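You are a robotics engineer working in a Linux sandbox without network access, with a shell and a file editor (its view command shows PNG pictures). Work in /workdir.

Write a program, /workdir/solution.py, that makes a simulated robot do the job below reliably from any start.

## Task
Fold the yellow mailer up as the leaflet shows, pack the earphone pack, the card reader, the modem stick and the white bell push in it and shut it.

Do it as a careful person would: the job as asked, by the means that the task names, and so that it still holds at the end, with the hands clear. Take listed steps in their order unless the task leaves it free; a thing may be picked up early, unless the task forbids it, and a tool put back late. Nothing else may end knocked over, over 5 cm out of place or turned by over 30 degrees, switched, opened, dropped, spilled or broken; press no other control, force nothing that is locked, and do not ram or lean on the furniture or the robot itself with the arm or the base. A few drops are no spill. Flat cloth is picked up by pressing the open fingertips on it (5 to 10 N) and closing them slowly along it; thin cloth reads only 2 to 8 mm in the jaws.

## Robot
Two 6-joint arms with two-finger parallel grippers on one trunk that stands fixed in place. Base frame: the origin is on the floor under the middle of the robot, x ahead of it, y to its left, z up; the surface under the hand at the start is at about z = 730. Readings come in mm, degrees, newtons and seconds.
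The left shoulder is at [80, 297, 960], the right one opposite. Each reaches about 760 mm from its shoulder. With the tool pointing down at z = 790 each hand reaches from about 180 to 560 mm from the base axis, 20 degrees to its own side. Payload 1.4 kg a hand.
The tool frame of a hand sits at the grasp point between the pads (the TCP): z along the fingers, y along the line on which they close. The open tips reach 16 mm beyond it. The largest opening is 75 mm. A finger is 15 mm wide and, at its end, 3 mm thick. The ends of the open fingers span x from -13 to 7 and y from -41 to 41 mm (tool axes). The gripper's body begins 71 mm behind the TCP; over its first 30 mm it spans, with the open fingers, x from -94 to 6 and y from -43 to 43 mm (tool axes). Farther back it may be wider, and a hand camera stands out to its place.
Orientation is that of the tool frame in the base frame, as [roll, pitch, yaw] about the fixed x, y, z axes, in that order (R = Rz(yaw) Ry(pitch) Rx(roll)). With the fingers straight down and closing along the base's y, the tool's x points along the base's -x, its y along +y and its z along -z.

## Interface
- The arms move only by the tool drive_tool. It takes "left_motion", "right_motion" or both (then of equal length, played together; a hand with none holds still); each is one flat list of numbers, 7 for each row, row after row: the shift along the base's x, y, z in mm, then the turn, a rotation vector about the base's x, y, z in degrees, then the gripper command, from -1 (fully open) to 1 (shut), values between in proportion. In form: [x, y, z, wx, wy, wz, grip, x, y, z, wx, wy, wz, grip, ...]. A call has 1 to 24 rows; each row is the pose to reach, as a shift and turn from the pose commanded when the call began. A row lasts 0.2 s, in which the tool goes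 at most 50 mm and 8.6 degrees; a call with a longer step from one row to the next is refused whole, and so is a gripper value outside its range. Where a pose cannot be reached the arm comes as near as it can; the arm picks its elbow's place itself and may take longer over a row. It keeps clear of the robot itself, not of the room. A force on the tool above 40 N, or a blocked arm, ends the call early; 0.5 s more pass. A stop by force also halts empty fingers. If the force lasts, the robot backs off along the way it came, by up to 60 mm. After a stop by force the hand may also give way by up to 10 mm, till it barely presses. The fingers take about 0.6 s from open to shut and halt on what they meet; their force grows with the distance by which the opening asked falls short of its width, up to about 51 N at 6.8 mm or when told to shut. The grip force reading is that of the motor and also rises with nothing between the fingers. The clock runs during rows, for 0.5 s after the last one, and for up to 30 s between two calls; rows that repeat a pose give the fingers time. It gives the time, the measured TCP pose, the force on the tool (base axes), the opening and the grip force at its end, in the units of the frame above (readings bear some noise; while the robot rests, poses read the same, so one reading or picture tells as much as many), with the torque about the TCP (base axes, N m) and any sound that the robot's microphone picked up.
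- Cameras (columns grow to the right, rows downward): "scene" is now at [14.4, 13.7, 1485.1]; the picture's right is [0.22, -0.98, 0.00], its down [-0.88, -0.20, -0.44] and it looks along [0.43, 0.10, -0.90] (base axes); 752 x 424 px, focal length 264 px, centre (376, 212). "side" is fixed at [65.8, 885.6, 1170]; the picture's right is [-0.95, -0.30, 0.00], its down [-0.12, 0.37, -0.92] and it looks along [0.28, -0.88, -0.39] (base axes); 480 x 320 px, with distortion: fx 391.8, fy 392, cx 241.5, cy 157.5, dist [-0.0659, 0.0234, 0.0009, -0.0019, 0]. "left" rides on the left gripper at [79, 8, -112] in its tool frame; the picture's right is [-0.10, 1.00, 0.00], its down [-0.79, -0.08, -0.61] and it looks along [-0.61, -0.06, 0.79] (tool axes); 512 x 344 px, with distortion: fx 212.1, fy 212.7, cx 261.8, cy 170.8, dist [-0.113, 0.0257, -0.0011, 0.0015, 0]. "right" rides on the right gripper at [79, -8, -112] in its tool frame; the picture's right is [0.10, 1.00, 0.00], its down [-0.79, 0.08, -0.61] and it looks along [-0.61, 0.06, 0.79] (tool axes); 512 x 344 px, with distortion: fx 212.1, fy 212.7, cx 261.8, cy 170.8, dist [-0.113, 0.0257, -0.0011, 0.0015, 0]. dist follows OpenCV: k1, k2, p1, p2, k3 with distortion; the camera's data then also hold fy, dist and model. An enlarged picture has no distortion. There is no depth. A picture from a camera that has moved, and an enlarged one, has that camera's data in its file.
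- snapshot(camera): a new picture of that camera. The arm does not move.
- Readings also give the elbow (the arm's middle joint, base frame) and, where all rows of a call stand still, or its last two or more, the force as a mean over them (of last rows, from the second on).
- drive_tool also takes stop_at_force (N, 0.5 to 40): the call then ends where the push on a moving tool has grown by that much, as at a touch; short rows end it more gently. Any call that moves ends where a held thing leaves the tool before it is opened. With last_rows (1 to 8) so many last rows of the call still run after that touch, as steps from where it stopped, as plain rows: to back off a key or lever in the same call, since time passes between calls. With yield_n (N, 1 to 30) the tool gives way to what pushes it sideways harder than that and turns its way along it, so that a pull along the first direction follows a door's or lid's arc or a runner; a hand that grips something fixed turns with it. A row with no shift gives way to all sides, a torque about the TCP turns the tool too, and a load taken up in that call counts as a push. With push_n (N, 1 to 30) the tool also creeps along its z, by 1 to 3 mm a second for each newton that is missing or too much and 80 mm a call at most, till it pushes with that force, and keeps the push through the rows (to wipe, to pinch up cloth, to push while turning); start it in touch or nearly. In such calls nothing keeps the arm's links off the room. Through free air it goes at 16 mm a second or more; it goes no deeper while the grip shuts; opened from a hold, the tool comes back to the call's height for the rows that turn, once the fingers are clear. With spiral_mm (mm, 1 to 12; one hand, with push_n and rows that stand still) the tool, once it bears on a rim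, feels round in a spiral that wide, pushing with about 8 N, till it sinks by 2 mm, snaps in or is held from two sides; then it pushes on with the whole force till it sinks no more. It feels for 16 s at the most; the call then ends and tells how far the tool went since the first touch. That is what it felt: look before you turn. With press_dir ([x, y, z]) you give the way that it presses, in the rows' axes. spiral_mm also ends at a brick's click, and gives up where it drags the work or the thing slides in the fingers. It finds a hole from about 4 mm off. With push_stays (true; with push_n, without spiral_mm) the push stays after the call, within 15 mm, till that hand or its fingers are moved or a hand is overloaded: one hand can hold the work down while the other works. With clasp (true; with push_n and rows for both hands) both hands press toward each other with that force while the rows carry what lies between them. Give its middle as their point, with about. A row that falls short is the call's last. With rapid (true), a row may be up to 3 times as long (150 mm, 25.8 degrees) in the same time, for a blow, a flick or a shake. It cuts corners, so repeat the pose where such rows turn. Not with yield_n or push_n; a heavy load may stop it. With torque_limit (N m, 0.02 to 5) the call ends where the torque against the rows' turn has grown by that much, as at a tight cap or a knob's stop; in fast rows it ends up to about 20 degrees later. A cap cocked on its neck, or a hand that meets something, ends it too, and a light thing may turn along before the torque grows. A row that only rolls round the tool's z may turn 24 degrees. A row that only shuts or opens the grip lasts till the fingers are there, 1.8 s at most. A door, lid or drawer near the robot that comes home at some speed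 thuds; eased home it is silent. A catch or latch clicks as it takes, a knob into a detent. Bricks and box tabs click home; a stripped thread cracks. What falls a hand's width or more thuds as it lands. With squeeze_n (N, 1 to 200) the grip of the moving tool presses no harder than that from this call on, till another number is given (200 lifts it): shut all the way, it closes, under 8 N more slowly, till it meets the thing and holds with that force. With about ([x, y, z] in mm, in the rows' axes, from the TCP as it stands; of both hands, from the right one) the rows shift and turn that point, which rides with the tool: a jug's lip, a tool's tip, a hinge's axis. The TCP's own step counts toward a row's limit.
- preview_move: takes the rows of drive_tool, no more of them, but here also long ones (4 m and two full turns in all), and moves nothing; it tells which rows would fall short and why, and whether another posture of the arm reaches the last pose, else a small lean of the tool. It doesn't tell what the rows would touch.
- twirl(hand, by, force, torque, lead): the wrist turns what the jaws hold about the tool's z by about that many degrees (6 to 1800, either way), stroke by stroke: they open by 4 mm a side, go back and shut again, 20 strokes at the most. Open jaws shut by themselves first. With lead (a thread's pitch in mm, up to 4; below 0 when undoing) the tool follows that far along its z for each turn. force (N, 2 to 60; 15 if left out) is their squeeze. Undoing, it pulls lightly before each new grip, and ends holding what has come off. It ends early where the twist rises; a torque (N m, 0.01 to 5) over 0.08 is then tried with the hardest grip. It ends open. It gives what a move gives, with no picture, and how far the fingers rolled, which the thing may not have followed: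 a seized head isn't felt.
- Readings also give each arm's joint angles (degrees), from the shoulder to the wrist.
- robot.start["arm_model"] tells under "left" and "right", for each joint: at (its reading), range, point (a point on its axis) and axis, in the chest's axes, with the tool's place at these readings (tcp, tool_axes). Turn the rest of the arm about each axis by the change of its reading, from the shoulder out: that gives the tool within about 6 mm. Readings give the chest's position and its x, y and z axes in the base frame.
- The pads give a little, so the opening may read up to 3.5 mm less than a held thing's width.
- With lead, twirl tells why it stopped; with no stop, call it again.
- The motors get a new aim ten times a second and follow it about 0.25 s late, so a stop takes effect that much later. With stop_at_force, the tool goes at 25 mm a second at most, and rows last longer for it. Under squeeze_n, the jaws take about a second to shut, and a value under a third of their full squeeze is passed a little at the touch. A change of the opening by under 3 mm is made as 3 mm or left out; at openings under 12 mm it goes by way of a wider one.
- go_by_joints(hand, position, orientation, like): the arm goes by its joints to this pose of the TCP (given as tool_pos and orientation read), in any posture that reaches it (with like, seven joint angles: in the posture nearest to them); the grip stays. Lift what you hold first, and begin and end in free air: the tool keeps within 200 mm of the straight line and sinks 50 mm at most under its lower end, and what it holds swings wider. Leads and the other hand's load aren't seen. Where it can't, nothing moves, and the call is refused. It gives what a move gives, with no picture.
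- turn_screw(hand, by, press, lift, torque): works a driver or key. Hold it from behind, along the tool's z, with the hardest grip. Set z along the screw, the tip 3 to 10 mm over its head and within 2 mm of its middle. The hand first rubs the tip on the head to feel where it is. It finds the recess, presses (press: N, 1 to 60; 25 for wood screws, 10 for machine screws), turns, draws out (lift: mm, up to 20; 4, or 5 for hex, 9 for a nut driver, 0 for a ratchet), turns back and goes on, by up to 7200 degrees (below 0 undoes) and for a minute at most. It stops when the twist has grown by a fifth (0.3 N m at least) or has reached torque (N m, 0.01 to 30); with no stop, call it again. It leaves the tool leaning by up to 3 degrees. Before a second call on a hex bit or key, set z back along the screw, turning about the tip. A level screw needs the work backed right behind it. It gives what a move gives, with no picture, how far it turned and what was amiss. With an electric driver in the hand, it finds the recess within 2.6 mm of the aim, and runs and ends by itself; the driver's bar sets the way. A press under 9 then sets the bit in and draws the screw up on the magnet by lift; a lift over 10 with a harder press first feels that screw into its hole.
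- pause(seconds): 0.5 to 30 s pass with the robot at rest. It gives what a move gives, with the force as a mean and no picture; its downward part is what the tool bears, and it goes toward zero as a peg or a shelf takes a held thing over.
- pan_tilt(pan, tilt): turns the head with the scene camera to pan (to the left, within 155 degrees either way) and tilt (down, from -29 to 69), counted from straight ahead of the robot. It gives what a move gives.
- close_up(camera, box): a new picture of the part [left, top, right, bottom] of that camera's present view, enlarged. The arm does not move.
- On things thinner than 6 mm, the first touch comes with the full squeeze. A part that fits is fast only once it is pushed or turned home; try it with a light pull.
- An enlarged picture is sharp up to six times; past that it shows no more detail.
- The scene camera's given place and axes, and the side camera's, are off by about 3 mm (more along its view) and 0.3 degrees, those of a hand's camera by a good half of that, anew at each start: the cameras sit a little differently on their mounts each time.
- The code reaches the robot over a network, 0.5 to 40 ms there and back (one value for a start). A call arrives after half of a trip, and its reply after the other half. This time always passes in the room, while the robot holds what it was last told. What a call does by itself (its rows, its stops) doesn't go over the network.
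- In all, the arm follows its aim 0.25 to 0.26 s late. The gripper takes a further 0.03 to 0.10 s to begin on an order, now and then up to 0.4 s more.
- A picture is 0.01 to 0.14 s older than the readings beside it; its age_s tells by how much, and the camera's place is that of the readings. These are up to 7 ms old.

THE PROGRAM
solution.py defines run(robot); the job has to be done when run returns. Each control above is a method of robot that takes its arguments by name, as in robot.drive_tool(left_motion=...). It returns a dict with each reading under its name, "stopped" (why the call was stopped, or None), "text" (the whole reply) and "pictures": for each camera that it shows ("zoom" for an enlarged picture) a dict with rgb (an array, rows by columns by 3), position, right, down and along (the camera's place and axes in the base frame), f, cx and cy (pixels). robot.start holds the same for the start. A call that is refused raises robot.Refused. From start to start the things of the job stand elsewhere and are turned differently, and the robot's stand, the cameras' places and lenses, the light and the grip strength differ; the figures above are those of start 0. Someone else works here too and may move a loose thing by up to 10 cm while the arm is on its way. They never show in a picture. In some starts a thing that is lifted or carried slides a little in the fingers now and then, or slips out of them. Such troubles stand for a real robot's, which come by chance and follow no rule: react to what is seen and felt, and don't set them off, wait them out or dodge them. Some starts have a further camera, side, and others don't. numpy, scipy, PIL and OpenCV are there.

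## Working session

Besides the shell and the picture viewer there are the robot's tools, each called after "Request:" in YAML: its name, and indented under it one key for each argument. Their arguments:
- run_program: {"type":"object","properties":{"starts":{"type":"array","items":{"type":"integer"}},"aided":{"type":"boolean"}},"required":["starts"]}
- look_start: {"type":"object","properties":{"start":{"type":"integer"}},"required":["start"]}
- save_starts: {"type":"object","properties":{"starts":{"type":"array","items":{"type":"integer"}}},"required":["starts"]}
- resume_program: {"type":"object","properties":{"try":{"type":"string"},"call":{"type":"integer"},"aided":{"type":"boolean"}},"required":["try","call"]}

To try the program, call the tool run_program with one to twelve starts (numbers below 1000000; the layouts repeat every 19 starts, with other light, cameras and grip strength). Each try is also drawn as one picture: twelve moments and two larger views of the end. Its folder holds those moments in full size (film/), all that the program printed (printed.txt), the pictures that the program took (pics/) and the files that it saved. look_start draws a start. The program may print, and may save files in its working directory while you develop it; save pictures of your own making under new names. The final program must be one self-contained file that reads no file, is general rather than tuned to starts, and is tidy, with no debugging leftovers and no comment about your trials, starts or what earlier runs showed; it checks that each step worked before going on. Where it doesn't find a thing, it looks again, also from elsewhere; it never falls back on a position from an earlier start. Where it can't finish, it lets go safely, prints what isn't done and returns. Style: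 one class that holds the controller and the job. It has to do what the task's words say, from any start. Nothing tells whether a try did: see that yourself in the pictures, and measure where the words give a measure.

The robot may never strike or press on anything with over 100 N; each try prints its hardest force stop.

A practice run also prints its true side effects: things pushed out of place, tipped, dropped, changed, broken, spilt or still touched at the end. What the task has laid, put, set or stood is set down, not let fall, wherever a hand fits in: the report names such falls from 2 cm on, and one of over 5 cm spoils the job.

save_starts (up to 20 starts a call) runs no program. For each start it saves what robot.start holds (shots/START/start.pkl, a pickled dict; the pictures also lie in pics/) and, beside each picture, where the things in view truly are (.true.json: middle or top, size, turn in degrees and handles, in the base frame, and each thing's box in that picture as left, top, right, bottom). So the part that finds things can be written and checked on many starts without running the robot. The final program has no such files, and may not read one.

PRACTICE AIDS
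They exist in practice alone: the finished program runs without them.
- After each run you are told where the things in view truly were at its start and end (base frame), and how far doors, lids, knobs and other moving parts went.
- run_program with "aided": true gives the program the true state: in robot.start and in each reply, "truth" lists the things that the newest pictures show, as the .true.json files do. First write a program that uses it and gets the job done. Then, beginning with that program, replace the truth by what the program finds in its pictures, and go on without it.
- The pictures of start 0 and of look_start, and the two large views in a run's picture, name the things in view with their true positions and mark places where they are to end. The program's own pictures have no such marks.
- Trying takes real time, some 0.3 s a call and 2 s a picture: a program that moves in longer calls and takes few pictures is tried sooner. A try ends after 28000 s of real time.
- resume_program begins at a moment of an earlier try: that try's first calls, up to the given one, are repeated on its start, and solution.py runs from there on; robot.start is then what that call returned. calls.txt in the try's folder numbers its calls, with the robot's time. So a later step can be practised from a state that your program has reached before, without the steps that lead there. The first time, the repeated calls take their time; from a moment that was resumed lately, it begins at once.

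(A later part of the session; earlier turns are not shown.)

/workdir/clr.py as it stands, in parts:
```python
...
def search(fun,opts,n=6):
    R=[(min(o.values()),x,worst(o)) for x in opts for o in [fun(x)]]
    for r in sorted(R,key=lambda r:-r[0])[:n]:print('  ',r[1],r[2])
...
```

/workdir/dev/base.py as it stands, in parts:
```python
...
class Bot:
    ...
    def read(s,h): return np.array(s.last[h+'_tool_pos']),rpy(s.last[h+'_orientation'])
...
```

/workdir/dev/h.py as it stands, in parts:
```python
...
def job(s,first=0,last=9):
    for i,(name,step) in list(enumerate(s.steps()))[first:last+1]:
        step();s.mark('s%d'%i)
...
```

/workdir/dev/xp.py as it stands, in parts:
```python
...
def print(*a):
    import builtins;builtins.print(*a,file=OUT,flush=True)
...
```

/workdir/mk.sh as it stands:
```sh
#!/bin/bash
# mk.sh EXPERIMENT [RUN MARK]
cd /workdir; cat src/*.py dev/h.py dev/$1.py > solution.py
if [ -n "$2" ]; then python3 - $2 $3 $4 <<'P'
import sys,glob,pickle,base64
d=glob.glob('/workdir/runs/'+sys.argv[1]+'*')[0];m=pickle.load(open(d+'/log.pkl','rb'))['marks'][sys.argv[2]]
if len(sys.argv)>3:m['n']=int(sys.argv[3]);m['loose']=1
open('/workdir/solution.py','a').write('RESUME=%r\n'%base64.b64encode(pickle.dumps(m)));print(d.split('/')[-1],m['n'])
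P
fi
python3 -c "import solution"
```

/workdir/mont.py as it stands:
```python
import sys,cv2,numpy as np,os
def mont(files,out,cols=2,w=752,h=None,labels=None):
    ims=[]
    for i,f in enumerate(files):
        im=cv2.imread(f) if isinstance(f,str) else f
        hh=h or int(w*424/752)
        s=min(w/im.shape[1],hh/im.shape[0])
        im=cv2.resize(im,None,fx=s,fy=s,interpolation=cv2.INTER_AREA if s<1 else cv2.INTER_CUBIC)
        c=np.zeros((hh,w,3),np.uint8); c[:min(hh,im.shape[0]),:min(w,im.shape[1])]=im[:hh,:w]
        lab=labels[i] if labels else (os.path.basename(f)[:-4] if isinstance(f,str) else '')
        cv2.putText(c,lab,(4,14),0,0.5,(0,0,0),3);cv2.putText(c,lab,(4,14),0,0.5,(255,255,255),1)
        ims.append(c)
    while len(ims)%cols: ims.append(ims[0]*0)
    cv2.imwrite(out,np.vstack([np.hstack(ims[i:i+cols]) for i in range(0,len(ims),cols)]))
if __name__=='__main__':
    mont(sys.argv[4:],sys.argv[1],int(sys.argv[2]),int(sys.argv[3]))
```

View /workdir/runs/090_start303/film.png

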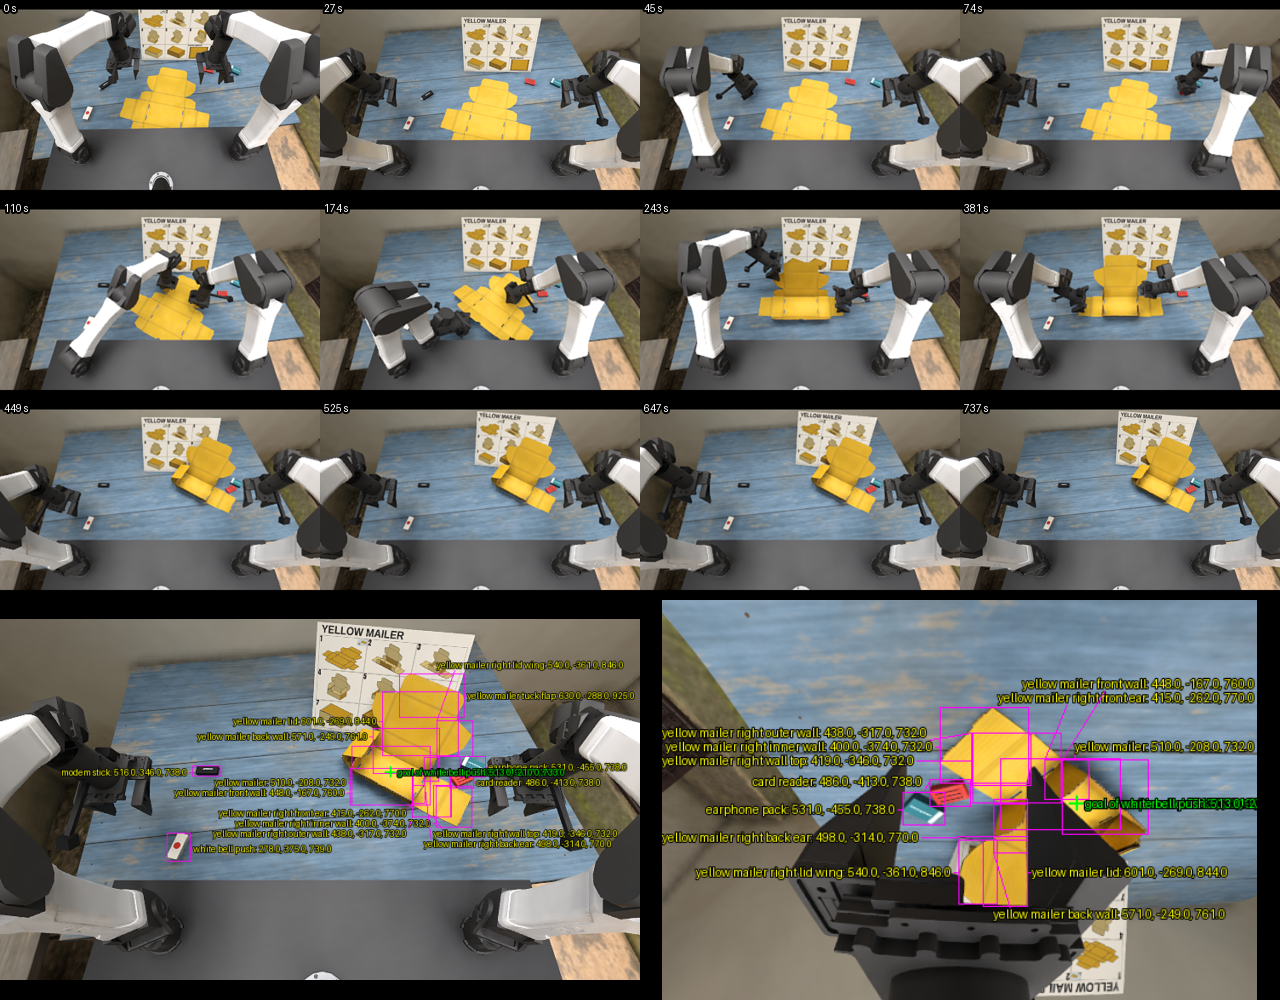

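```bash
cd /workdir && cat > mm.py <<'E'
exec(open('/workdir/lib.py').read())
d=glob.glob('runs/'+sys.argv[1]+'*')[0]
fs=[glob.glob(d+'/pics/%03d_*.png'%int(n))[0] for n in sys.argv[2:]]
mont([cv2.imread(f) for f in fs],'v/a.png',3,600,338,[f[-12:] for f in fs])
E
python3 mm.py 090_start303 322 349 350 360 361 362; sed -n 284,320p runs/090_start303/calls.txt | tr '\n' ';'
```

```text
284 386.4 s close_up;285 390.1 s drive_tool;286 391.1 s drive_tool;287 392.6 s drive_tool;288 394.9 s drive_tool;289 397.4 s drive_tool;290 398.4 s drive_tool;291 399.7 s drive_tool;292 402.0 s drive_tool;293 404.0 s drive_tool;294 407.0 s drive_tool;295 408.4 s drive_tool;296 409.5 s drive_tool;297 410.8 s drive_tool;298 412.7 s drive_tool;299 415.5 s drive_tool;300 420.8 s drive_tool;301 422.1 s drive_tool;302 424.3 s drive_tool;303 427.4 s drive_tool;304 429.4 s drive_tool;305 431.0 s drive_tool;306 432.8 s drive_tool;307 433.9 s drive_tool;308 436.1 s drive_tool;309 436.1 s close_up;310 437.1 s close_up;311 441.1 s drive_tool;312 442.7 s drive_tool;313 443.8 s drive_tool;314 445.1 s drive_tool;315 446.3 s drive_tool;316 448.8 s drive_tool;317 449.5 s go_by_joints;318 450.4 s go_by_joints;319 450.4 s close_up;320 451.1 s close_up;
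```

View /workdir/v/a.png

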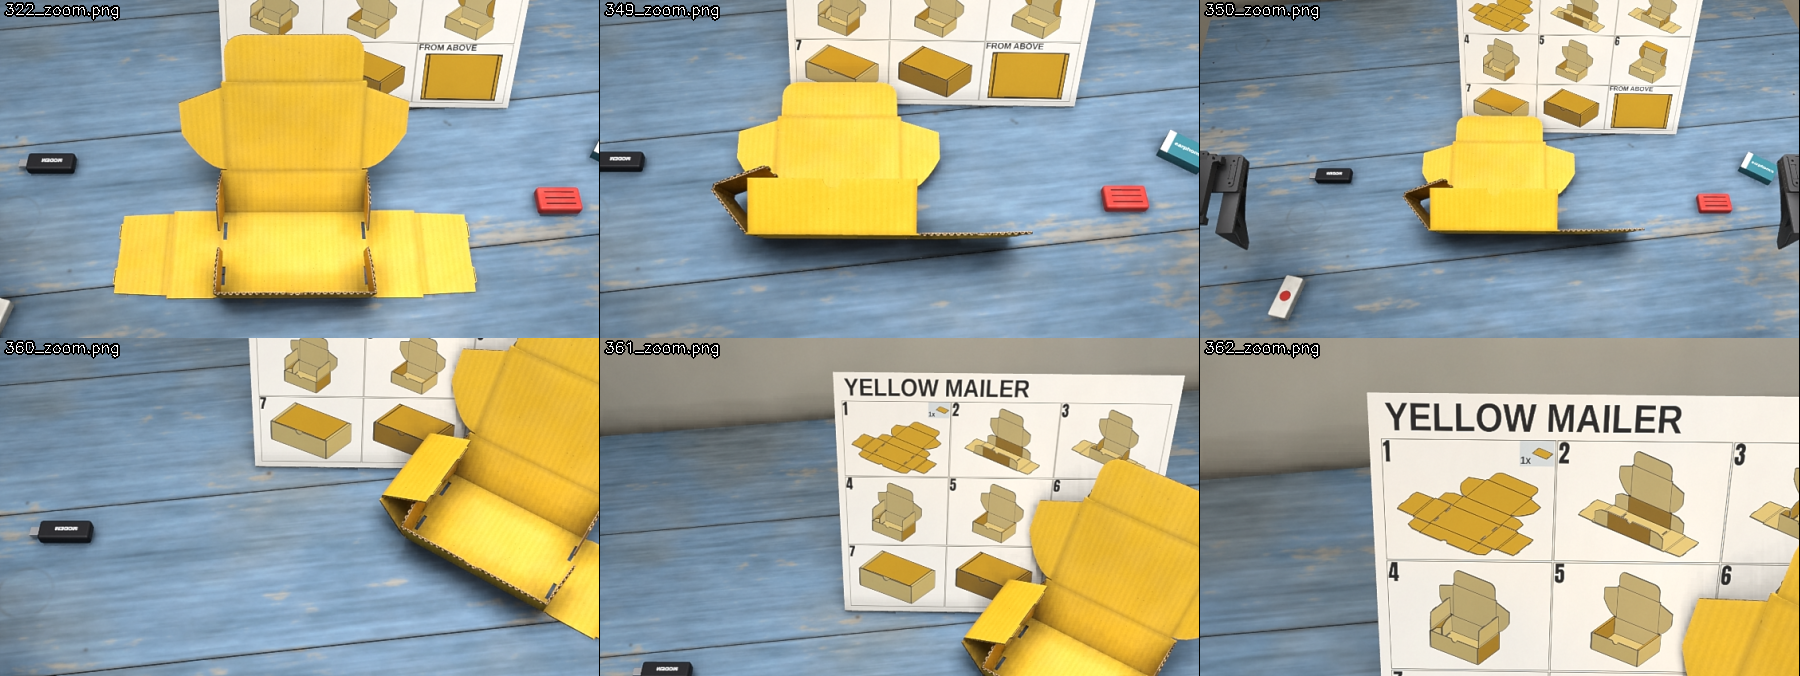

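```bash
cd /workdir && grep -l "not between the jaws" runs/0[6-9]*/out.txt runs/0[6-9]*/printed.txt; grep -h -A0 "rolling the side walls:" runs/07[6-9]*/out.txt runs/08*/out.txt runs/08*/printed.txt | cut -c1-150; echo; grep " clamped " runs/07[89]*/out.txt runs/08*/out.txt | sed -E 's/M\[[^ ]* [^ ]* [^ ]* //; s/(rbea|rfea|rwi|lwi|li)=[0-9-]+ ?//g' | cut -c6-140; cat > dev/e1.py <<'E'
def experiment(s):
    job(s,0,4)
E
./mk.sh e1
```

```text
runs/068_start32/out.txt
runs/068_start33/out.txt
runs/090_start303/printed.txt
runs/090_start306/printed.txt
320 rolling the side walls: stopped in row 3 (right hand): the force on the tool passed its limit at 51 N (the readings are from after the stop); the 

078_start54/out.txt:222 clamped l [15.3 91.6 18.3] F [ 0 -1  4] o9 ba=86 fr=83 lbea=90 lfea=90 lin=110 lou=90 lto=70 
078_start62/out.txt:316 clamped l [16.1 91.2 18.7] F [ 0 -2  4] o9 ba=83 fr=83 lbea=90 lfea=90 lin=111 lou=90 lto=70 
078_start64/out.txt:378 clamped l [12.7 95.4 10.3] F [0 0 5] o9 ba=86 fr=83 lbea=90 lfea=90 lin=110 lou=90 lto=70 
078_start65/out.txt:336 clamped l [16.  87.7 16.7] F [-2 -1  6] o9 ba=90 fr=83 lbea=90 lfea=90 lin=110 lou=90 lto=70 
078_start68/out.txt:275 clamped l [19.2 93.2 18.7] F [-3 -1  9] o9 ba=82 fr=82 lbea=90 lfea=90 lin=118 lou=90 lto=62 
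078_start69/out.txt:224 clamped l [16.2 89.8 17.4] F [ 0 -1  7] o9 ba=86 fr=83 lbea=90 lfea=90 lin=110 lou=90 lto=70 
078_start70/out.txt:227 clamped l [16.6 91.9 15.3] F [-3  1  8] o9 ba=83 fr=83 lbea=90 lfea=90 lin=111 lou=90 lto=69 
078_start71/out.txt:377 clamped l [13.7 91.5 15.3] F [ 0 -2  3] o9 ba=87 fr=83 lbea=90 lfea=90 lin=109 lou=90 lto=71 
078_start73/out.txt:223 clamped l [14.4 94.5 15.7] F [ 2 -1  3] o9 ba=87 fr=83 lbea=90 lfea=90 lin=111 lou=90 lto=69 
078_start75/out.txt:330 clamped l [16.5 87.8 18.7] F [-2 -2  6] o9 ba=86 fr=83 lbea=90 lfea=90 lin=110 lou=90 lto=70 
079_start54/out.txt:233 clamped l [15.8 92.8 19. ] F [ 0 -3  5] o9 ba=83 fr=83 lbea=90 lfea=90 lin=110 lou=90 lto=70 
079_start73/out.txt:228 clamped l [13.9 93.1 15.5] F [ 1 -3  3] o9 ba=87 fr=83 lbea=90 lfea=90 lin=111 lou=90 lto=70 
079_start76/out.txt:236 clamped l [14.6 97.8 13.6] F [ 3 -2  4] o9 ba=84 fr=83 lbea=90 lfea=90 lin=116 lou=90 lto=63 
079_start77/out.txt:244 clamped l [13.5 93.1 14.6] F [ 0 -1  5] o9 ba=87 fr=83 lbea=90 lfea=90 lin=110 lou=90 lto=70 
079_start78/out.txt:203 clamped l [16.  93.3 13. ] F [-2  1  6] o9 ba=85 fr=83 lbea=90 lfea=90 lin=110 lou=90 lto=70 
079_start79/out.txt:257 clamped l [15.5 91.2 15.9] F [-2  1  8] o9 ba=87 fr=83 lbea=90 lfea=90 lin=110 lou=90 lto=70 
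079_start80/out.txt:248 clamped l [12.1 96.6 10.7] F [ 3 -3  3] o9 ba=90 fr=84 lbea=90 lfea=90 lin=104 lou=90 lto=77 
079_start82/out.txt:242 clamped l [15.6 91.5 18.2] F [-1  0  4] o9 ba=87 fr=83 lbea=90 lfea=90 lin=109 lou=90 lto=72 
079_start85/out.txt:295 clamped l [14.1 91.9 16.1] F [-1 -1  3] o9 ba=87 fr=83 lbea=90 lfea=90 lin=110 lou=90 lto=70 
079_start86/out.txt:267 clamped l [16.5 90.1 20. ] F [-2 -1  5] o9 ba=83 fr=83 lbea=90 lfea=90 lin=111 lou=90 lto=69 
079_start91/out.txt:255 clamped l [13.3 96.7 13.3] F [ 2 -2  1] o9 ba=90 fr=83 lbea=90 lfea=90 lin=110 lou=90 lto=70 
079_start93/out.txt:260 clamped l [13.9 91.1 14.7] F [-3  0  8] o9 ba=86 fr=83 lbea=90 lfea=90 lin=110 lou=90 lto=70 
083_start214/out.txt:313 clamped l [17.9 91.4 18.7] F [ 0 -2  6] o9 ba=88 fr=83 lbea=90 lfea=90 lin=108 lou=90 lto=73 
083_start235/out.txt:347 clamped l [15.3 91.8 17.7] F [-3  1  8] o9 ba=83 fr=83 lbea=90 lfea=90 lin=111 lou=90 lto=69 
085_start214/out.txt:338 clamped l [16.6 91.9 17.7] F [-1 -1  4] o9 ba=89 fr=83 lbea=90 lfea=90 lin=106 lou=90 lto=74 
085_start235/out.txt:348 clamped l [15.7 91.3 15.3] F [-3  0  7] o9 ba=87 fr=83 lbea=90 lfea=90 lin=110 lou=90 lto=70 
085_start71/out.txt:366 clamped l [14.1 93.9 13.4] F [ 2 -2  2] o9 ba=87 fr=83 lbea=90 lfea=90 lin=111 lou=90 lto=69 
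085_start75/out.txt:267 clamped l [13.2 91.8 15.1] F [-1 -1  4] o9 ba=87 fr=84 lbea=90 lfea=90 lin=110 lou=90 lto=71 
086_start200/out.txt:268 clamped l [16.6 92.6 17.7] F [-3  0  5] o9 ba=87 fr=83 lbea=90 lfea=90 lin=109 lou=90 lto=71 
086_start204/out.txt:264 clamped l [11.2 97.8 10.8] F [ 1 -1  3] o9 ba=90 fr=83 lbea=90 lfea=90 lin=109 lou=90 lto=71 
086_start208/out.txt:295 clamped l [14.6 92.1 18.4] F [-1 -2  6] o9 ba=87 fr=83 lbea=90 lfea=90 lin=110 lou=90 lto=70 
086_start212/out.txt:285 clamped l [15.5 89.2 13.2] F [-1 -1  7] o9 ba=89 fr=83 lbea=90 lfea=90 lin=111 lou=90 lto=69 
086_start218/out.txt:314 clamped l [14.5 94.2 15.1] F [-1 -1  4] o9 ba=87 fr=83 lbea=90 lfea=90 lin=111 lou=90 lto=69 
086_start62/out.txt:341 clamped l [14.1 93.6 15.6] F [ 1 -2  3] o9 ba=87 fr=83 lbea=90 lfea=90 lin=110 lou=90 lto=70 
086_start64/out.txt:385 clamped l [15.9 91.8 15.3] F [-1 -1  7] o9 ba=86 fr=83 lbea=90 lfea=90 lin=110 lou=90 lto=70 
086_start65/out.txt:271 clamped l [14.1 92.6 14.7] F [0 1 5] o9 ba=87 fr=83 lbea=90 lfea=90 lin=111 lou=90 lto=69 
086_start68/out.txt:268 clamped l [11.9 94.7 10.8] F [ 0 -2 10] o9 ba=83 fr=83 lbea=90 lfea=90 lin=110 lou=90 lto=70 
086_start71/out.txt:334 clamped l [15.4 92.4 18.2] F [ 0 -1  5] o9 ba=87 fr=83 lbea=90 lfea=90 lin=110 lou=90 lto=70 
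086_start76/out.txt:251 clamped l [13.4 94.5 14. ] F [0 0 4] o9 ba=86 fr=83 lbea=90 lfea=90 lin=111 lou=90 lto=69 
086_start93/out.txt:290 clamped l [11.4 93.8 10.6] F [ 0 -1 11] o13 ba=83 fr=83 lbea=90 lfea=90 lin=106 lou=90 lto=70 
```

Request:
run_program:
  starts: [303,306]
  aided: true

```text
start 303: the program ran to its end; ended at 662 s after 473 calls; force stops 9, the hardest at 52 N; side effects: none; picture: runs/091_start303/film.png
truly, at the start (base frame, mm): yellow mailer middle [261.0, -26.0, 731.0], turned -103.0 degrees; earphone pack middle [531.0, -455.0, 738.0], turned -124.0 degrees; yellow mailer inside top [265.0, -26.0, 733.0], turned -103.0 degrees; card reader middle [540.0, -300.0, 738.0], turned 71.0 degrees; modem stick middle [444.0, 311.0, 738.0], turned 130.0 degrees; white bell push middle [278.0, 375.0, 739.0], turned -13.0 degrees; yellow mailer right back ear middle [323.0, -165.0, 731.0], turned to 0.0 degrees (shut 90.0, open 0.0); yellow mailer left inner wall middle [305.0, 169.0, 731.0], turned to 0.0 degrees (shut 90.0, open 0.0); yellow mailer left wall top middle [298.0, 135.0, 731.0], turned to 0.0 degrees (shut 90.0, open 0.0); yellow mailer left back ear middle [378.0, 73.0, 731.0], turned to 0.0 degrees (shut 90.0, open 0.0); yellow mailer left outer wall middle [290.0, 101.0, 731.0], turned to 0.0 degrees (shut 90.0, open 0.0); yellow mailer right lid wing middle [417.0, -175.0, 731.0], turned to 0.0 degrees (shut 90.0, open 0.0); yellow mailer right wall top middle [224.0, -186.0, 731.0], turned to 0.0 degrees (shut 90.0, open 0.0); yellow mailer right inner wall middle [216.0, -220.0, 731.0], turned to 0.0 degrees (shut 90.0, open 0.0); yellow mailer right outer wall middle [232.0, -152.0, 731.0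], turned to 0.0 degrees (shut 90.0, open 0.0); yellow mailer left lid wing middle [466.0, 40.0, 731.0], turned to 0.0 degrees (shut 90.0, open 0.0)
truly, at the end (base frame, mm): yellow mailer middle [311.0, 8.0, 789.0], turned -100.0 degrees; earphone pack middle [532.0, -456.0, 738.0], turned -124.0 degrees; yellow mailer inside top [314.0, 7.0, 786.0], turned -100.0 degrees; card reader middle [416.0, -455.0, 738.0], turned 39.0 degrees; modem stick middle [516.0, 347.0, 738.0], turned 89.0 degrees; white bell push middle [278.0, 375.0, 739.0], turned -13.0 degrees; yellow mailer right inner wall middle [277.0, -189.0, 790.0], turned to 1.0 degrees (shut 90.0, open 0.0); yellow mailer right wall top middle [282.0, -155.0, 789.0], turned to 1.0 degrees (shut 90.0, open 0.0); yellow mailer left wall top middle [378.0, 145.0, 805.0], turned to 35.9 degrees (shut 90.0, open 0.0); yellow mailer right outer wall middle [288.0, -120.0, 789.0], turned to 0.3 degrees (shut 90.0, open 0.0); yellow mailer left outer wall middle [352.0, 124.0, 796.0], turned to 40.9 degrees (shut 90.0, open 0.0); yellow mailer left inner wall middle [406.0, 129.0, 817.0], turned to 35.0 degrees (shut 90.0, open 0.0); yellow mailer right front ear middle [311.0, -87.0, 837.0], turned to 94.4 degrees (shut 90.0, open 0.0); yellow mailer left front ear middle [345.0, 98.0, 836.0], turned to 89.0 degrees (shut 90.0, open 0.0); yellow mailer right back ear middle [346.0, -93.0, 759.0], turned to 95.0 degrees (shut 90.0, open 0.0); yellow mailer right lid wing middle [435.0, -127.0, 732.0], turned to 0.7 degrees (shut 90.0, open 0.0)
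truly, parts that move: yellow mailer right back ear turns from 90 (shut) to 0 (open) degrees: 0 at the start, -0.1 to 162.8 on the way, 95 at the end; yellow mailer left inner wall turns from 90 (shut) to 0 (open) degrees: 0 at the start, 0 to 99.1 on the way, 35 at the end; yellow mailer left wall top turns from 90 (shut) to 0 (open) degrees: 0 at the start, -0.2 to 88.8 on the way, 35.9 at the end; yellow mailer left back ear turns from 90 (shut) to 0 (open) degrees: 0 at the start, -0.1 to 150.7 on the way, 88.1 at the end; yellow mailer left outer wall turns from 90 (shut) to 0 (open) degrees: 0 at the start, 0 to 90.5 on the way, 40.9 at the end; yellow mailer right lid wing turns from 90 (shut) to 0 (open) degrees: 0 at the start, -0.1 to 2.6 on the way, 0.7 at the end; yellow mailer right wall top turns from 90 (shut) to 0 (open) degrees: 0 at the start, -0.2 to 1.2 on the way, 1 at the end; yellow mailer right inner wall turns from 90 (shut) to 0 (open) degrees: 0 at the start, 0 to 1.1 on the way, 1 at the end

start 306: the program ran to its end; ended at 391 s after 251 calls; force stops 0; side effects: none; picture: runs/091_start306/film.png
truly, at the start (base frame, mm): yellow mailer middle [393.0, -27.0, 731.0], turned -77.0 degrees; earphone pack middle [358.0, -360.0, 738.0], turned 102.0 degrees; yellow mailer inside top [397.0, -26.0, 733.0], turned -77.0 degrees; card reader middle [565.0, -293.0, 738.0], turned -111.0 degrees; modem stick middle [506.0, 327.0, 738.0], turned 56.0 degrees; white bell push middle [399.0, 404.0, 739.0], turned 138.0 degrees; yellow mailer left outer wall middle [364.0, 100.0, 731.0], turned to 0.0 degrees (shut 90.0, open 0.0); yellow mailer left wall top middle [356.0, 134.0, 731.0], turned to 0.0 degrees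 (shut 90.0, open 0.0); yellow mailer left front ear middle [276.0, 72.0, 731.0], turned to -0.0 degrees (shut 90.0, open 0.0); yellow mailer left inner wall middle [348.0, 167.0, 731.0], turned to 0.0 degrees (shut 90.0, open 0.0); yellow mailer left back ear middle [455.0, 113.0, 731.0], turned to 0.0 degrees (shut 90.0, open 0.0); yellow mailer right front ear middle [331.0, -167.0, 731.0], turned to -0.0 degrees (shut 90.0, open 0.0); yellow mailer front wall middle [302.0, -48.0, 731.0], turned to 0.0 degrees (shut 90.0, open 0.0); yellow mailer right outer wall middle [422.0, -154.0, 731.0], turned to 0.0 degrees (shut 90.0, open 0.0); yellow mailer back wall middle [483.0, -6.0, 731.0], turned to -0.0 degrees (shut 90.0, open 0.0); yellow mailer right wall top middle [429.0, -188.0, 731.0], turned to 0.0 degrees (shut 90.0, open 0.0)
truly, at the end (base frame, mm): yellow mailer middle [387.0, -11.0, 731.0], turned -90.0 degrees; earphone pack middle [358.0, -360.0, 738.0], turned 102.0 degrees; yellow mailer inside top [391.0, -11.0, 733.0], turned -90.0 degrees; card reader middle [565.0, -293.0, 738.0], turned -111.0 degrees; modem stick middle [505.0, 328.0, 738.0], turned 56.0 degrees; white bell push middle [399.0, 404.0, 739.0], turned 138.0 degrees; yellow mailer right lid wing middle [449.0, -121.0, 855.0], turned to 1.4 degrees (shut 90.0, open 0.0); yellow mailer right wall top middle [387.0, -106.0, 795.0], turned to 89.0 degrees (shut 90.0, open 0.0); yellow mailer right front ear middle [353.0, -106.0, 761.0], turned to 89.6 degrees (shut 90.0, open 0.0); yellow mailer left lid wing middle [449.0, 99.0, 855.0], turned to 1.3 degrees (shut 90.0, open 0.0); yellow mailer right outer wall middle [387.0, -110.0, 763.0], turned to 89.6 degrees (shut 90.0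, open 0.0); yellow mailer left wall top middle [387.0, 84.0, 795.0], turned to 88.9 degrees (shut 90.0, open 0.0); yellow mailer right inner wall middle [387.0, -102.0, 764.0], turned to 90.4 degrees (shut 90.0, open 0.0); yellow mailer left front ear middle [353.0, 84.0, 761.0], turned to 89.5 degrees (shut 90.0, open 0.0); yellow mailer left outer wall middle [387.0, 87.0, 763.0], turned to 89.6 degrees (shut 90.0, open 0.0); yellow mailer right back ear middle [421.0, -106.0, 762.0], turned to 89.6 degrees (shut 90.0, open 0.0)
truly, parts that move: yellow mailer left outer wall turns from 90 (shut) to 0 (open) degrees: 0 at the start, -0.1 to 90.6 on the way, 89.6 at the end; yellow mailer left wall top turns from 90 (shut) to 0 (open) degrees: 0 at the start, -0.2 to 90.4 on the way, 88.9 at the end; yellow mailer left front ear turns from 90 (shut) to 0 (open) degrees: -0 at the start, -7.5 to 157.7 on the way, 89.5 at the end; yellow mailer left inner wall turns from 90 (shut) to 0 (open) degrees: 0 at the start, 0 to 110.4 on the way, 90.4 at the end; yellow mailer left back ear turns from 90 (shut) to 0 (open) degrees: 0 at the start, -0.3 to 150.7 on the way, 89.5 at the end; yellow mailer right front ear turns from 90 (shut) to 0 (open) degrees: -0 at the start, -7.5 to 159.3 on the way, 89.6 at the end; yellow mailer front wall turns from 90 (shut) to 0 (open) degrees: 0 at the start, 0 to 138.4 on the way, 90.6 at the end; yellow mailer right outer wall turns from 90 (shut) to 0 (open) degrees: 0 at the start, 0 to 90.6 on the way, 89.6 at the end
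```

```bash
cd /workdir && for s in 303 306; do sed -n '/== s3/,$p' runs/091_start$s/out.txt | sed -E 's/(rbea|rfea|rwi|lwi)=[0-9-]+ ?//g' | cut -c1-165 | head -24; echo; done
```

```text
293 == s3 t=403 M[378, 1, 732],0,t0 lfea=93 
297 lifted r [-47.6  44.2  89.8] F [-2  0  1] o2 M[379, 3, 759],0,t26 ba=58 fr=73 lbea=89 lfea=93 
301 down r [-64.2  46.4  34.1] F [ 0  3 17] o2 M[380, -3, 732],-1,t0 fr=89 lbea=89 lfea=93 lin=6 lou=13 lto=7 
302 miss 3 l [ 13.8 124.9 109. ] F [1 3 4] o60 M[380, -3, 732],-1,t0 fr=89 lbea=89 lfea=93 lin=7 lou=71 lto=8 
303 miss 3 l [15.  61.7 93.1] F [-2  4 -2] o62 M[380, -3, 731],-1,t0 fr=89 lbea=96 lfea=93 lin=15 lou=90 lto=41 
303 b54 l [15.  61.7 93.1] F [-2  4 -2] o62 M[380, -3, 731],-1,t0 fr=89 lbea=96 lfea=93 lin=15 lou=90 lto=41 
308 back r [ 54.4 106.5 132.3] F [9 0 0] o55 M[369, -8, 736],-7,t2 ba=85 lbea=91 lfea=93 lin=12 lou=90 lto=46 li=1 
310 b170 l [15.7 94.6 20.6] F [-3 -2 12] o21 M[370, -6, 731],-7,t0 ba=86 fr=84 lbea=90 lfea=92 lin=86 lou=90 lto=80 li=2 
312 clamped l [16.5 86.2 21.3] F [-1 -1  7] o17 M[371, -6, 731],-6,t0 ba=83 fr=83 lbea=89 lfea=89 lin=94 lou=89 lto=76 li=1 
312 rolling the side walls: the left side wall is not between the jaws
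318 look [91  4 56]  M[322, 70, 789],-6,t68 fr=82 lbea=87 lfea=88 lin=56 lou=52 lto=47 rin=1 rou=1 rto=1 !!fr=39/82 lin=92/56 lou=90/52 lto=88/47
319 look [92  7 57]  M[322, 70, 789],-6,t68 fr=82 lbea=87 lfea=88 lin=56 lou=52 lto=47 rin=1 rou=1 rto=1 !!fr=36/82 lin=92/56 lou=90/52 lto=88/47
320 STOP None ["row 10 (row 10: the arm would meet the robot's body; short by 23.0 mm and 0.0 degrees)"]
320 placing the box: left hand out of reach, approached as far as the arm can in row 10 (row 10: the arm would meet the robot's body; short by 23.0 mm and 0.0 degree
328 look [100  24  57]  M[349, -55, 784],3,t59 fr=83 lin=56 lou=51 lto=47 rin=1 rto=1 !!fr=33/83 lin=92/56 lou=90/51 lto=88/47 /96 /95
329 look [106   2  76]  M[349, -55, 784],3,t59 fr=83 lin=56 lou=51 lto=47 rin=1 rto=1 !!fr=21/83 lin=92/56 lou=90/51 lto=88/47 /96 /95
333 placing the box: the fingers closed beside the card
340 look [110  -6  85]  M[352, 13, 785],2,t60 lbea=87 lfea=88 lin=56 lou=51 lto=47 rin=1 rou=1 rto=1 !!lin=92/56 lou=90/51 lto=88/47 /96 /95
341 look [108  -6  85]  M[352, 13, 785],2,t60 lbea=87 lfea=88 lin=56 lou=51 lto=47 rin=1 rou=1 rto=1 !!lin=92/56 lou=90/51 lto=88/47 /96 /95
344 placing the box: the fingers closed beside the card
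350 look [116 -20  91]  M[311, 8, 789],-10,t69 lfea=89 lin=35 lou=41 lto=36 rin=1 rto=1 !!lin=92/35 lou=90/41 lto=88/36 /95 /94
350 rolling the side walls: placing the box did not work
356 look [117 -16  91]  M[311, 8, 789],-10,t69 lfea=89 lin=35 lou=41 lto=36 rin=1 rto=1 !!lin=92/35 lou=90/41 lto=88/36 /95 /94
358 STOP stopped in row 3 (right hand): the force on the tool passed its limit at 40 N (the re []

186 == s3 t=273 M[378, 1, 732],0,t0 lbea=89 lfea=93 
190 lifted r [-47.8  46.4  86.2] F [-6  3 -1] o2 M[380, 3, 757],0,t24 ba=59 fr=74 lbea=89 lfea=93 
194 down r [-61.8  49.4  35.9] F [ 0  2 15] o2 M[380, -1, 732],-1,t0 fr=89 lbea=89 lfea=93 lin=7 lou=12 lto=8 
195 miss 4 l [ 14.8 124.9 107.3] F [2 3 3] o60 M[380, -1, 732],-1,t0 fr=89 lbea=89 lfea=93 lin=6 lou=75 lto=7 
196 miss 6 l [16.2 64.  90.9] F [-3  6  1] o62 M[380, -1, 731],-1,t0 fr=89 lbea=97 lfea=97 lin=19 lou=91 lto=43 
196 b54 l [16.2 64.  90.9] F [-3  6  1] o62 M[380, -1, 731],-1,t0 fr=89 lbea=97 lfea=97 lin=19 lou=91 lto=43 
201 back r [ 50.5 105.1 130.4] F [ 6 -1  0] o55 M[369, -8, 731],-6,t0 ba=87 lbea=92 lfea=93 lin=15 lou=90 lto=43 li=2 
203 b170 l [15.3 91.6 19.9] F [-3 -3 12] o20 M[369, -12, 731],-6,t0 ba=86 lbea=90 lfea=91 lin=89 lou=90 lto=78 li=2 
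205 clamped l [19.5 87.2 19.3] F [-3  0  9] o9 M[376, -12, 733],-3,t1 ba=87 fr=83 lbea=90 lfea=90 lin=109 lou=90 lto=71 li=1 
210 squeezed l [22.4 89.7 21.1] F [-5  4 -1] o8 M[381, -10, 732],-1,t0 ba=86 fr=91 lbea=90 lfea=90 lin=109 lou=90 lto=71 
213 == first t=326 M[382, -10, 732],-1,t0 ba=86 fr=91 lbea=90 lfea=90 lin=109 lou=90 lto=71 
214 lifted l [20.3 97.7 37.7] F [ 2 -3 -4] o8 M[381, -9, 753],0,t3 ba=86 fr=91 lbea=90 lfea=90 lin=109 lou=90 lto=71 
218 down l [19.8 95.1 18.3] F [-2  2 15] o8 M[384, -9, 732],0,t0 ba=86 lbea=90 lfea=90 lin=108 lou=90 lto=72 rin=6 rou=13 rto=7
219 miss 4 r [ 12.8 122.2 107.2] F [1 4 4] o60 M[384, -9, 732],0,t0 lbea=90 lfea=90 lin=108 lou=90 lto=72 rin=6 rou=74 rto=7
220 miss 5 r [14.3 60.  89.7] F [-1  2 -1] o62 M[385, -8, 731],0,t0 lbea=90 lfea=90 lin=108 lou=90 lto=72 rin=13 rou=91 rto=49
220 b54 r [14.3 60.  89.7] F [-1  2 -1] o62 M[385, -8, 731],0,t0 lbea=90 lfea=90 lin=108 lou=90 lto=72 rin=13 rou=91 rto=49
222 STOP stopped in row 1 (right hand): the held thing left the tool; the commanded pose is no []
223 STOP stopped in row 1 (right hand): the held thing left the tool; the commanded pose is no []
224 HEARD click, click
224 b180 r [14.4 90.2 14.5] F [ 1 -1  3] o10 M[387, -9, 731],0,t0 lbea=90 lfea=90 lin=109 lou=90 lto=71 rin=99 rou=90 rto=80
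225 squeezed r [14.1 96.  14.5] F [-2  1  8] o8 M[387, -8, 732],0,t0 lbea=90 lfea=90 lin=109 lou=90 lto=72 rin=100 rou=90 rto=81
225 == second t=350 M[387, -8, 732],0,t0 lbea=90 lfea=90 lin=109 lou=90 lto=72 rin=100 rou=90 rto=81
229 shut 8.4 l [21.3 95.4 11.1] F [-2  0 21] o8 M[387, -9, 731],0,t0 lbea=90 lfea=90 lin=110 lou=90 lto=70 rin=100 rou=90 rto=81
231 shut 8.8 l [21.7 95.6 10.8] F [-4  3 23] o9 M[387, -9, 731],0,t0 lbea=90 lfea=90 lin=108 lou=90 lto=72 rin=100 rou=90 rto=81
```

```bash
cd /workdir && cat > s8.py <<'E'
import re,glob,sys,numpy as np
R=[]
for f in sorted(sum([glob.glob('runs/'+k+'*/out.txt') for k in sys.argv[1:]],[])):
    t=open(f).read()
    def g(tag):
        m=re.search(r'\d+ '+tag+r' [lr] \[([^\]]*)\] F \[([^\]]*)\] o(\d+) M\[([^\]]*)\],(-?\d+),t\d+ (.*)',t)
        if not m:return None
        d=dict((k,int(v)) for k,v in re.findall(r'(\w+)=(-?\d+)',m[6]))
        return np.array(m[1].split(),float).round().astype(int).tolist(),list(map(int,m[2].split())),int(m[3]),eval(m[4])[:2],int(m[5]),d
    a,b,c,z=g('back'),g('b170'),g('clamped'),g('b54')
    if a and b and c and z:R.append((b[1][2],f[5:-8].replace('_start','_'),'back',a[0][0],'F',a[1][0],a[5].get('ba'),'| b170',b[0],b[1],'o',b[2],'d',(b[3][0]-z[3][0],b[3][1]-z[3][1]),b[4]-z[4],b[5].get('lin'),b[5].get('lto'),'| cl',c[0],c[1][2],'o',c[2]))
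for r in sorted(R):print(*r[1:])
E
python3 s8.py 07[89] 08[356] 091
```

```text
079_91 back 50 F 8 84 | b170 [13, 99, 13] [2, -2, 2] o 19 d (-9, -1) -4 98 73 | cl [13, 97, 13] 1 o 9
079_80 back 54 F 7 85 | b170 [10, 102, 8] [-1, 0, 3] o 19 d (-5, -3) -2 106 73 | cl [12, 97, 11] 3 o 9
085_71 back 54 F 7 85 | b170 [13, 97, 14] [-1, -3, 3] o 19 d (-14, -3) -4 98 72 | cl [14, 94, 13] 2 o 9
086_204 back 50 F 7 88 | b170 [9, 102, 9] [0, -1, 3] o 19 d (-7, -7) -3 109 69 | cl [11, 98, 11] 3 o 9
078_64 back 54 F 9 84 | b170 [11, 97, 12] [-1, 0, 4] o 19 d (-14, -5) -6 96 75 | cl [13, 95, 10] 5 o 9
079_76 back 55 F 8 82 | b170 [15, 100, 12] [0, -1, 4] o 18 d (-16, 2) -5 110 62 | cl [15, 98, 14] 4 o 9
086_68 back 55 F 9 85 | b170 [11, 100, 11] [-1, -1, 4] o 19 d (-14, -2) -4 101 70 | cl [12, 95, 11] 10 o 9
086_212 back 52 F 6 88 | b170 [14, 94, 15] [0, -1, 5] o 18 d (-10, -9) -4 101 71 | cl [16, 89, 13] 7 o 9
086_93 back 54 F 7 85 | b170 [11, 102, 10] [-2, 2, 5] o 19 d (-11, 2) -4 100 72 | cl [11, 94, 11] 11 o 13
078_71 back 50 F 8 87 | b170 [13, 95, 17] [-2, -2, 6] o 20 d (-12, -5) -5 92 78 | cl [14, 92, 15] 3 o 9
079_54 back 53 F 9 85 | b170 [15, 96, 19] [-3, -2, 6] o 20 d (-12, -5) -5 89 78 | cl [16, 93, 19] 5 o 9
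083_214 back 54 F 7 85 | b170 [17, 93, 18] [-2, 0, 6] o 18 d (-10, -7) -5 95 76 | cl [18, 91, 19] 6 o 9
085_75 back 52 F 7 86 | b170 [12, 96, 15] [-2, -2, 6] o 19 d (-13, -3) -4 92 78 | cl [13, 92, 15] 4 o 9
086_62 back 54 F 5 85 | b170 [13, 98, 15] [-1, -3, 6] o 20 d (-12, -2) -5 92 78 | cl [14, 94, 16] 3 o 9
086_76 back 55 F 9 83 | b170 [12, 98, 16] [0, -2, 6] o 19 d (-15, -2) -4 96 74 | cl [13, 94, 14] 4 o 9
078_65 back 51 F 6 89 | b170 [14, 90, 17] [-4, -1, 7] o 18 d (-9, -10) -3 96 76 | cl [16, 88, 17] 6 o 9
079_73 back 54 F 8 82 | b170 [12, 98, 16] [-2, -2, 7] o 19 d (-15, -2) -5 96 74 | cl [14, 93, 16] 3 o 9
086_200 back 54 F 8 84 | b170 [15, 94, 18] [-1, -2, 7] o 18 d (-10, -5) -4 96 75 | cl [17, 93, 18] 5 o 9
078_70 back 54 F 6 85 | b170 [13, 95, 17] [-3, -3, 8] o 20 d (-11, -5) -5 91 77 | cl [17, 92, 15] 8 o 9
078_73 back 54 F 9 82 | b170 [13, 99, 16] [-3, -2, 8] o 18 d (-14, 0) -5 100 72 | cl [14, 94, 16] 3 o 9
079_77 back 53 F 7 85 | b170 [12, 96, 16] [-1, -4, 8] o 20 d (-13, -4) -5 92 77 | cl [14, 93, 15] 5 o 9
085_214 back 54 F 7 84 | b170 [15, 96, 19] [-4, 0, 8] o 18 d (-12, -7) -5 96 75 | cl [17, 92, 18] 4 o 9
086_218 back 54 F 9 84 | b170 [13, 98, 17] [-2, -2, 8] o 19 d (-13, -1) -5 96 74 | cl [14, 94, 15] 4 o 9
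086_65 back 54 F -1 83 | b170 [13, 98, 16] [-1, -4, 8] o 18 d (-14, -1) -6 99 72 | cl [14, 93, 15] 5 o 9
078_62 back 54 F 8 85 | b170 [14, 93, 18] [-3, -1, 9] o 19 d (-13, -6) -6 91 77 | cl [16, 91, 19] 4 o 9
078_69 back 54 F 6 85 | b170 [13, 94, 18] [-2, -3, 9] o 20 d (-13, -9) -5 90 78 | cl [16, 90, 17] 7 o 9
079_78 back 54 F 9 83 | b170 [12, 98, 17] [-3, -3, 9] o 20 d (-14, -2) -5 92 76 | cl [16, 93, 13] 6 o 9
078_54 back 54 F 7 84 | b170 [13, 96, 19] [-2, -3, 10] o 20 d (-13, -4) -4 88 79 | cl [15, 92, 18] 4 o 9
079_79 back 53 F 7 84 | b170 [13, 95, 18] [-2, -2, 10] o 20 d (-13, -6) -4 91 77 | cl [16, 91, 16] 8 o 9
079_85 back 54 F 8 85 | b170 [13, 96, 17] [-2, -3, 10] o 21 d (-13, -3) -5 89 78 | cl [14, 92, 16] 3 o 9
085_235 back 53 F 10 84 | b170 [12, 94, 17] [-2, -3, 10] o 21 d (-13, -5) -4 89 78 | cl [16, 91, 15] 7 o 9
086_208 back 56 F 10 85 | b170 [13, 97, 19] [-3, -3, 10] o 20 d (-11, -2) -4 91 77 | cl [15, 92, 18] 6 o 9
086_64 back 55 F 9 85 | b170 [14, 96, 18] [-4, -1, 10] o 20 d (-14, -5) -4 90 78 | cl [16, 92, 15] 7 o 9
086_71 back 51 F 8 84 | b170 [13, 95, 19] [-2, -3, 10] o 20 d (-14, -7) -5 87 79 | cl [15, 92, 18] 5 o 9
079_82 back 53 F 7 86 | b170 [14, 93, 19] [-3, -3, 11] o 21 d (-11, -7) -6 88 79 | cl [16, 92, 18] 4 o 9
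079_86 back 56 F 9 84 | b170 [15, 95, 19] [-3, -1, 11] o 21 d (-11, -3) -5 87 80 | cl [16, 90, 20] 5 o 9
079_93 back 55 F 8 85 | b170 [12, 96, 17] [-2, -4, 11] o 20 d (-12, -4) -5 92 77 | cl [14, 91, 15] 8 o 9
083_235 back 53 F 8 85 | b170 [11, 95, 19] [-3, -2, 11] o 21 d (-12, -4) -4 88 79 | cl [15, 92, 18] 8 o 9
078_75 back 50 F 7 None | b170 [14, 92, 19] [-4, -2, 12] o 20 d (-8, -6) -4 87 80 | cl [16, 88, 19] 6 o 9
091_303 back 54 F 9 85 | b170 [16, 95, 21] [-3, -2, 12] o 21 d (-10, -3) -6 86 80 | cl [16, 86, 21] 7 o 17
091_306 back 50 F 6 87 | b170 [15, 92, 20] [-3, -3, 12] o 20 d (-11, -11) -5 89 78 | cl [20, 87, 19] 9 o 9
078_68 back 53 F 6 80 | b170 [15, 98, 25] [-6, -1, 18] o 20 d (-17, -3) -6 107 59 | cl [19, 93, 19] 9 o 9
```

```bash
cd /workdir && cat lib.py tv.py mkset.py tl.py; nproc
```

```text
import glob,os,sys,json,pickle
exec(''.join(open(f).read() for f in sorted(glob.glob('/workdir/src/*.py'))))
np.set_printoptions(precision=1,suppress=True,linewidth=200)
from mont import mont
def load(f):
    f=f[:-4] if f.endswith('.png') else f
    p=json.load(open(f+'.json'));p['rgb']=cv2.imread(f+'.png')[:,:,::-1].copy();return MailerJob.with_colours(p)
def rundir(k): return sorted(glob.glob('/workdir/runs/*'))[-1] if k=='-' else glob.glob('/workdir/runs/'+k+'*')[0]
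def runlog(k):
    d=rundir(k);L=pickle.load(open(d+'/log.pkl','rb'))['log']
    fs=[f for f in sorted(glob.glob(d+'/pics/*.png')) if not os.path.basename(f).startswith('000')]
    fs.sort(key=lambda f:int(os.path.basename(f).split('_')[0]))
    for e,f in zip([e for e in L if e['kind'] in('snapshot','close_up')],fs):e['file']=f
    return L
class Fake:
    def __init__(s,k=6): s.start=pickle.load(open(f'/workdir/shots/{k}/start.pkl','rb'))
def ownpic(run,name):
    d=pickle.load(open(rundir(run)+'/log.pkl','rb'))['pics'];p=dict(d[[k for k in d if name in k][0]])
    p['rgb']=cv2.imdecode(np.frombuffer(p.pop('jpg'),np.uint8),1)[:,:,::-1].copy();return MailerJob.with_colours(p)

def dec(p):
    p=dict(p);im=cv2.imdecode(np.frombuffer(p.pop('jpg'),np.uint8),1)[:,:,::-1].astype(float);G=float(os.environ.get('G',0))
    if G:
        im=im+float(os.environ.get('W',0));t=(im[...,2]>1.08*im[...,0])&(im[...,1]>60);im*=G/np.median(im[t][:,1])
    p['rgb']=np.uint8(np.clip(im,0,255));return MailerJob.with_colours(p)
def ownpic(run,name):
    d=pickle.load(open(rundir(run)+'/log.pkl','rb'))['pics'];return dec(d[[k for k in d if name in k][0]])
exec(open('lib.py').read())
import time
D=pickle.load(open('set.pkl','rb'));sel=eval('list(range(len(D)))['+sys.argv[1]+']') if ':' in sys.argv[1] else eval('['+sys.argv[1]+']')
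ab=lambda k:''.join(w[0] for w in k.split()[:-1])+k.split()[-1][:2]
def one(i):
    d=D[i];s=MailerJob(Fake());p=load(d['file']);p=s.with_kinds(displaced(p,d['err'],p['position']))
    s.pose=d['prior'].copy();s.angles.update({k:v for k,v in d['angles'].items() if k in s.angles});t=time.time()
    for h in HANDS:
        if max(d['A'].get(h+' '+k,0) for k in('top','outer','inner'))>15 and s.angles[h+' top']<15:s.angles.update({h+' outer':51,h+' top':40,h+' inner':60})
        elif s.angles[h+' top']<15:s.angles.update({h+' outer':0,h+' top':0,h+' inner':0})
    pose,A,c=s.fit_mailer(p)
    o='%d %s %d %s c%.2f %.0fs '%(i,d['run'][:3],d['n'],pose-d['pose'],c,time.time()-t)+' '.join('%s=%.0f/%.0f'%(ab(k),A[k],v) for k,v in d['A'].items() if abs(A[k]-v)>3 and not(k[-3:]in('top','ner') and v>78))+' | '+' '.join('%s=%.0f'%(ab(k),v) for k,v in A.items() if k not in d['A'] and abs(v)>3 and (' ' not in k or abs(v-90)>5))
    lab=drawing(p,pose,A);im=p['rgb'].copy();im[lab==3]=(255,0,255);im[lab==2]=im[lab==2]//2+np.uint8([0,100,127])
    return o,im,p['kinds']
from multiprocessing import Pool
cv2.setNumThreads(0)
R=Pool(2).map(one,sel)
for r in R:print(r[0])
ims=[r[1] for r in R][:6]
if len(ims)<4:ims+=[np.uint8([[0,0,0],[150,150,150],[255,0,0],[0,255,0],[0,0,255]])[r[2]] for r in R]
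ims+=[ims[0]*0]*(len(ims)%2)
cv2.imwrite('v/a.png',np.vstack([np.hstack(ims[i:i+2]) for i in range(0,len(ims),2)])[:,:,::-1])
exec(open('lib.py').read())
def key(t):return t['name'][14:].replace('wall top','top').replace(' wall','').replace('lid wing','wing').replace('tuck ','')
D=[]
for d in sorted(glob.glob('runs/*')):
    k=os.path.basename(d)
    if int(k[:3])<44 or not os.path.exists(d+'/log.pkl'):continue
    P=pickle.load(open(d+'/log.pkl','rb'));L=P['log']
    fs=sorted(glob.glob(d+'/pics/*zoom.png'),key=lambda f:int(os.path.basename(f).split('_')[0]));cs=[e for e in L if e['kind']=='close_up']
    if len(fs)==len(cs)+1:fs=fs[1:]
    own=any('pic' in e for e in cs)
    if not own and len(fs)!=len(cs) or not P['marks']:print('skip',k,len(fs),len(cs));continue
    for e,f in zip(cs,fs):e['file']=f
    err=list(P['marks'].values())[0]['scene_error']
    for i,e in enumerate(L):
        if e['kind']=='close_up' and e['camera']=='scene' and e['truth'] and e['n']>10 and (not own or 'pic' in e):
            M=[t for t in e['truth'] if t['name']=='yellow mailer']
            if not M or e['now']['left_tool_pos'][1]<350 or e['now']['right_tool_pos'][1]>-350:continue
            A={key(t):t['now'] for t in e['truth'] if 'now' in t}
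            D.append(dict(run=k,n=e['n'],file=d+'/'+e['pic'] if own else e['file'],err=err,pose=np.array([*M[0]['centre'][:2],M[0]['yaw']+90]),A=A,prior=e['pose'],angles=e.get('angles') or list(P['marks'].values())[0]['angles']))
pickle.dump(D,open('set.pkl','wb'));print(len(D))
exec(open('/workdir/lk.py').read().split('if __name__')[0])
def key(t):return t['name'][14:].replace('wall top','top').replace(' wall','').replace('lid wing','wing').replace('tuck ','')
def one(a):
    run,e=a;p,pose,A,c=refit(run,e);M=[t for t in e['truth'] if t['name']=='yellow mailer']
    if not M:return
    T={key(t):t['now'] for t in e['truth'] if 'now' in t};d=pose-[*M[0]['centre'][:2],M[0]['yaw']+90]
    return run,e['n'],d,{k:(A[k],v) for k,v in T.items() if not(k[-3:]in('top','ner') and v>78)},c
from multiprocessing import Pool
cv2.setNumThreads(0)
for run in sys.argv[1:]:
    R=[r for r in Pool(2).map(one,[(run,e) for e in looks(run)]) if r];D=np.array([r[2] for r in R])
    print(run,len(R),'pose',D.mean(0),D.std(0),'max doubt %.2f'%max(r[4] for r in R),' '.join('%d:%s=%.0f/%.0f'%(r[1],ab(k),*v) for r in R for k,v in r[3].items() if abs(v[0]-v[1])>7 and 'ear' not in k))
2
```

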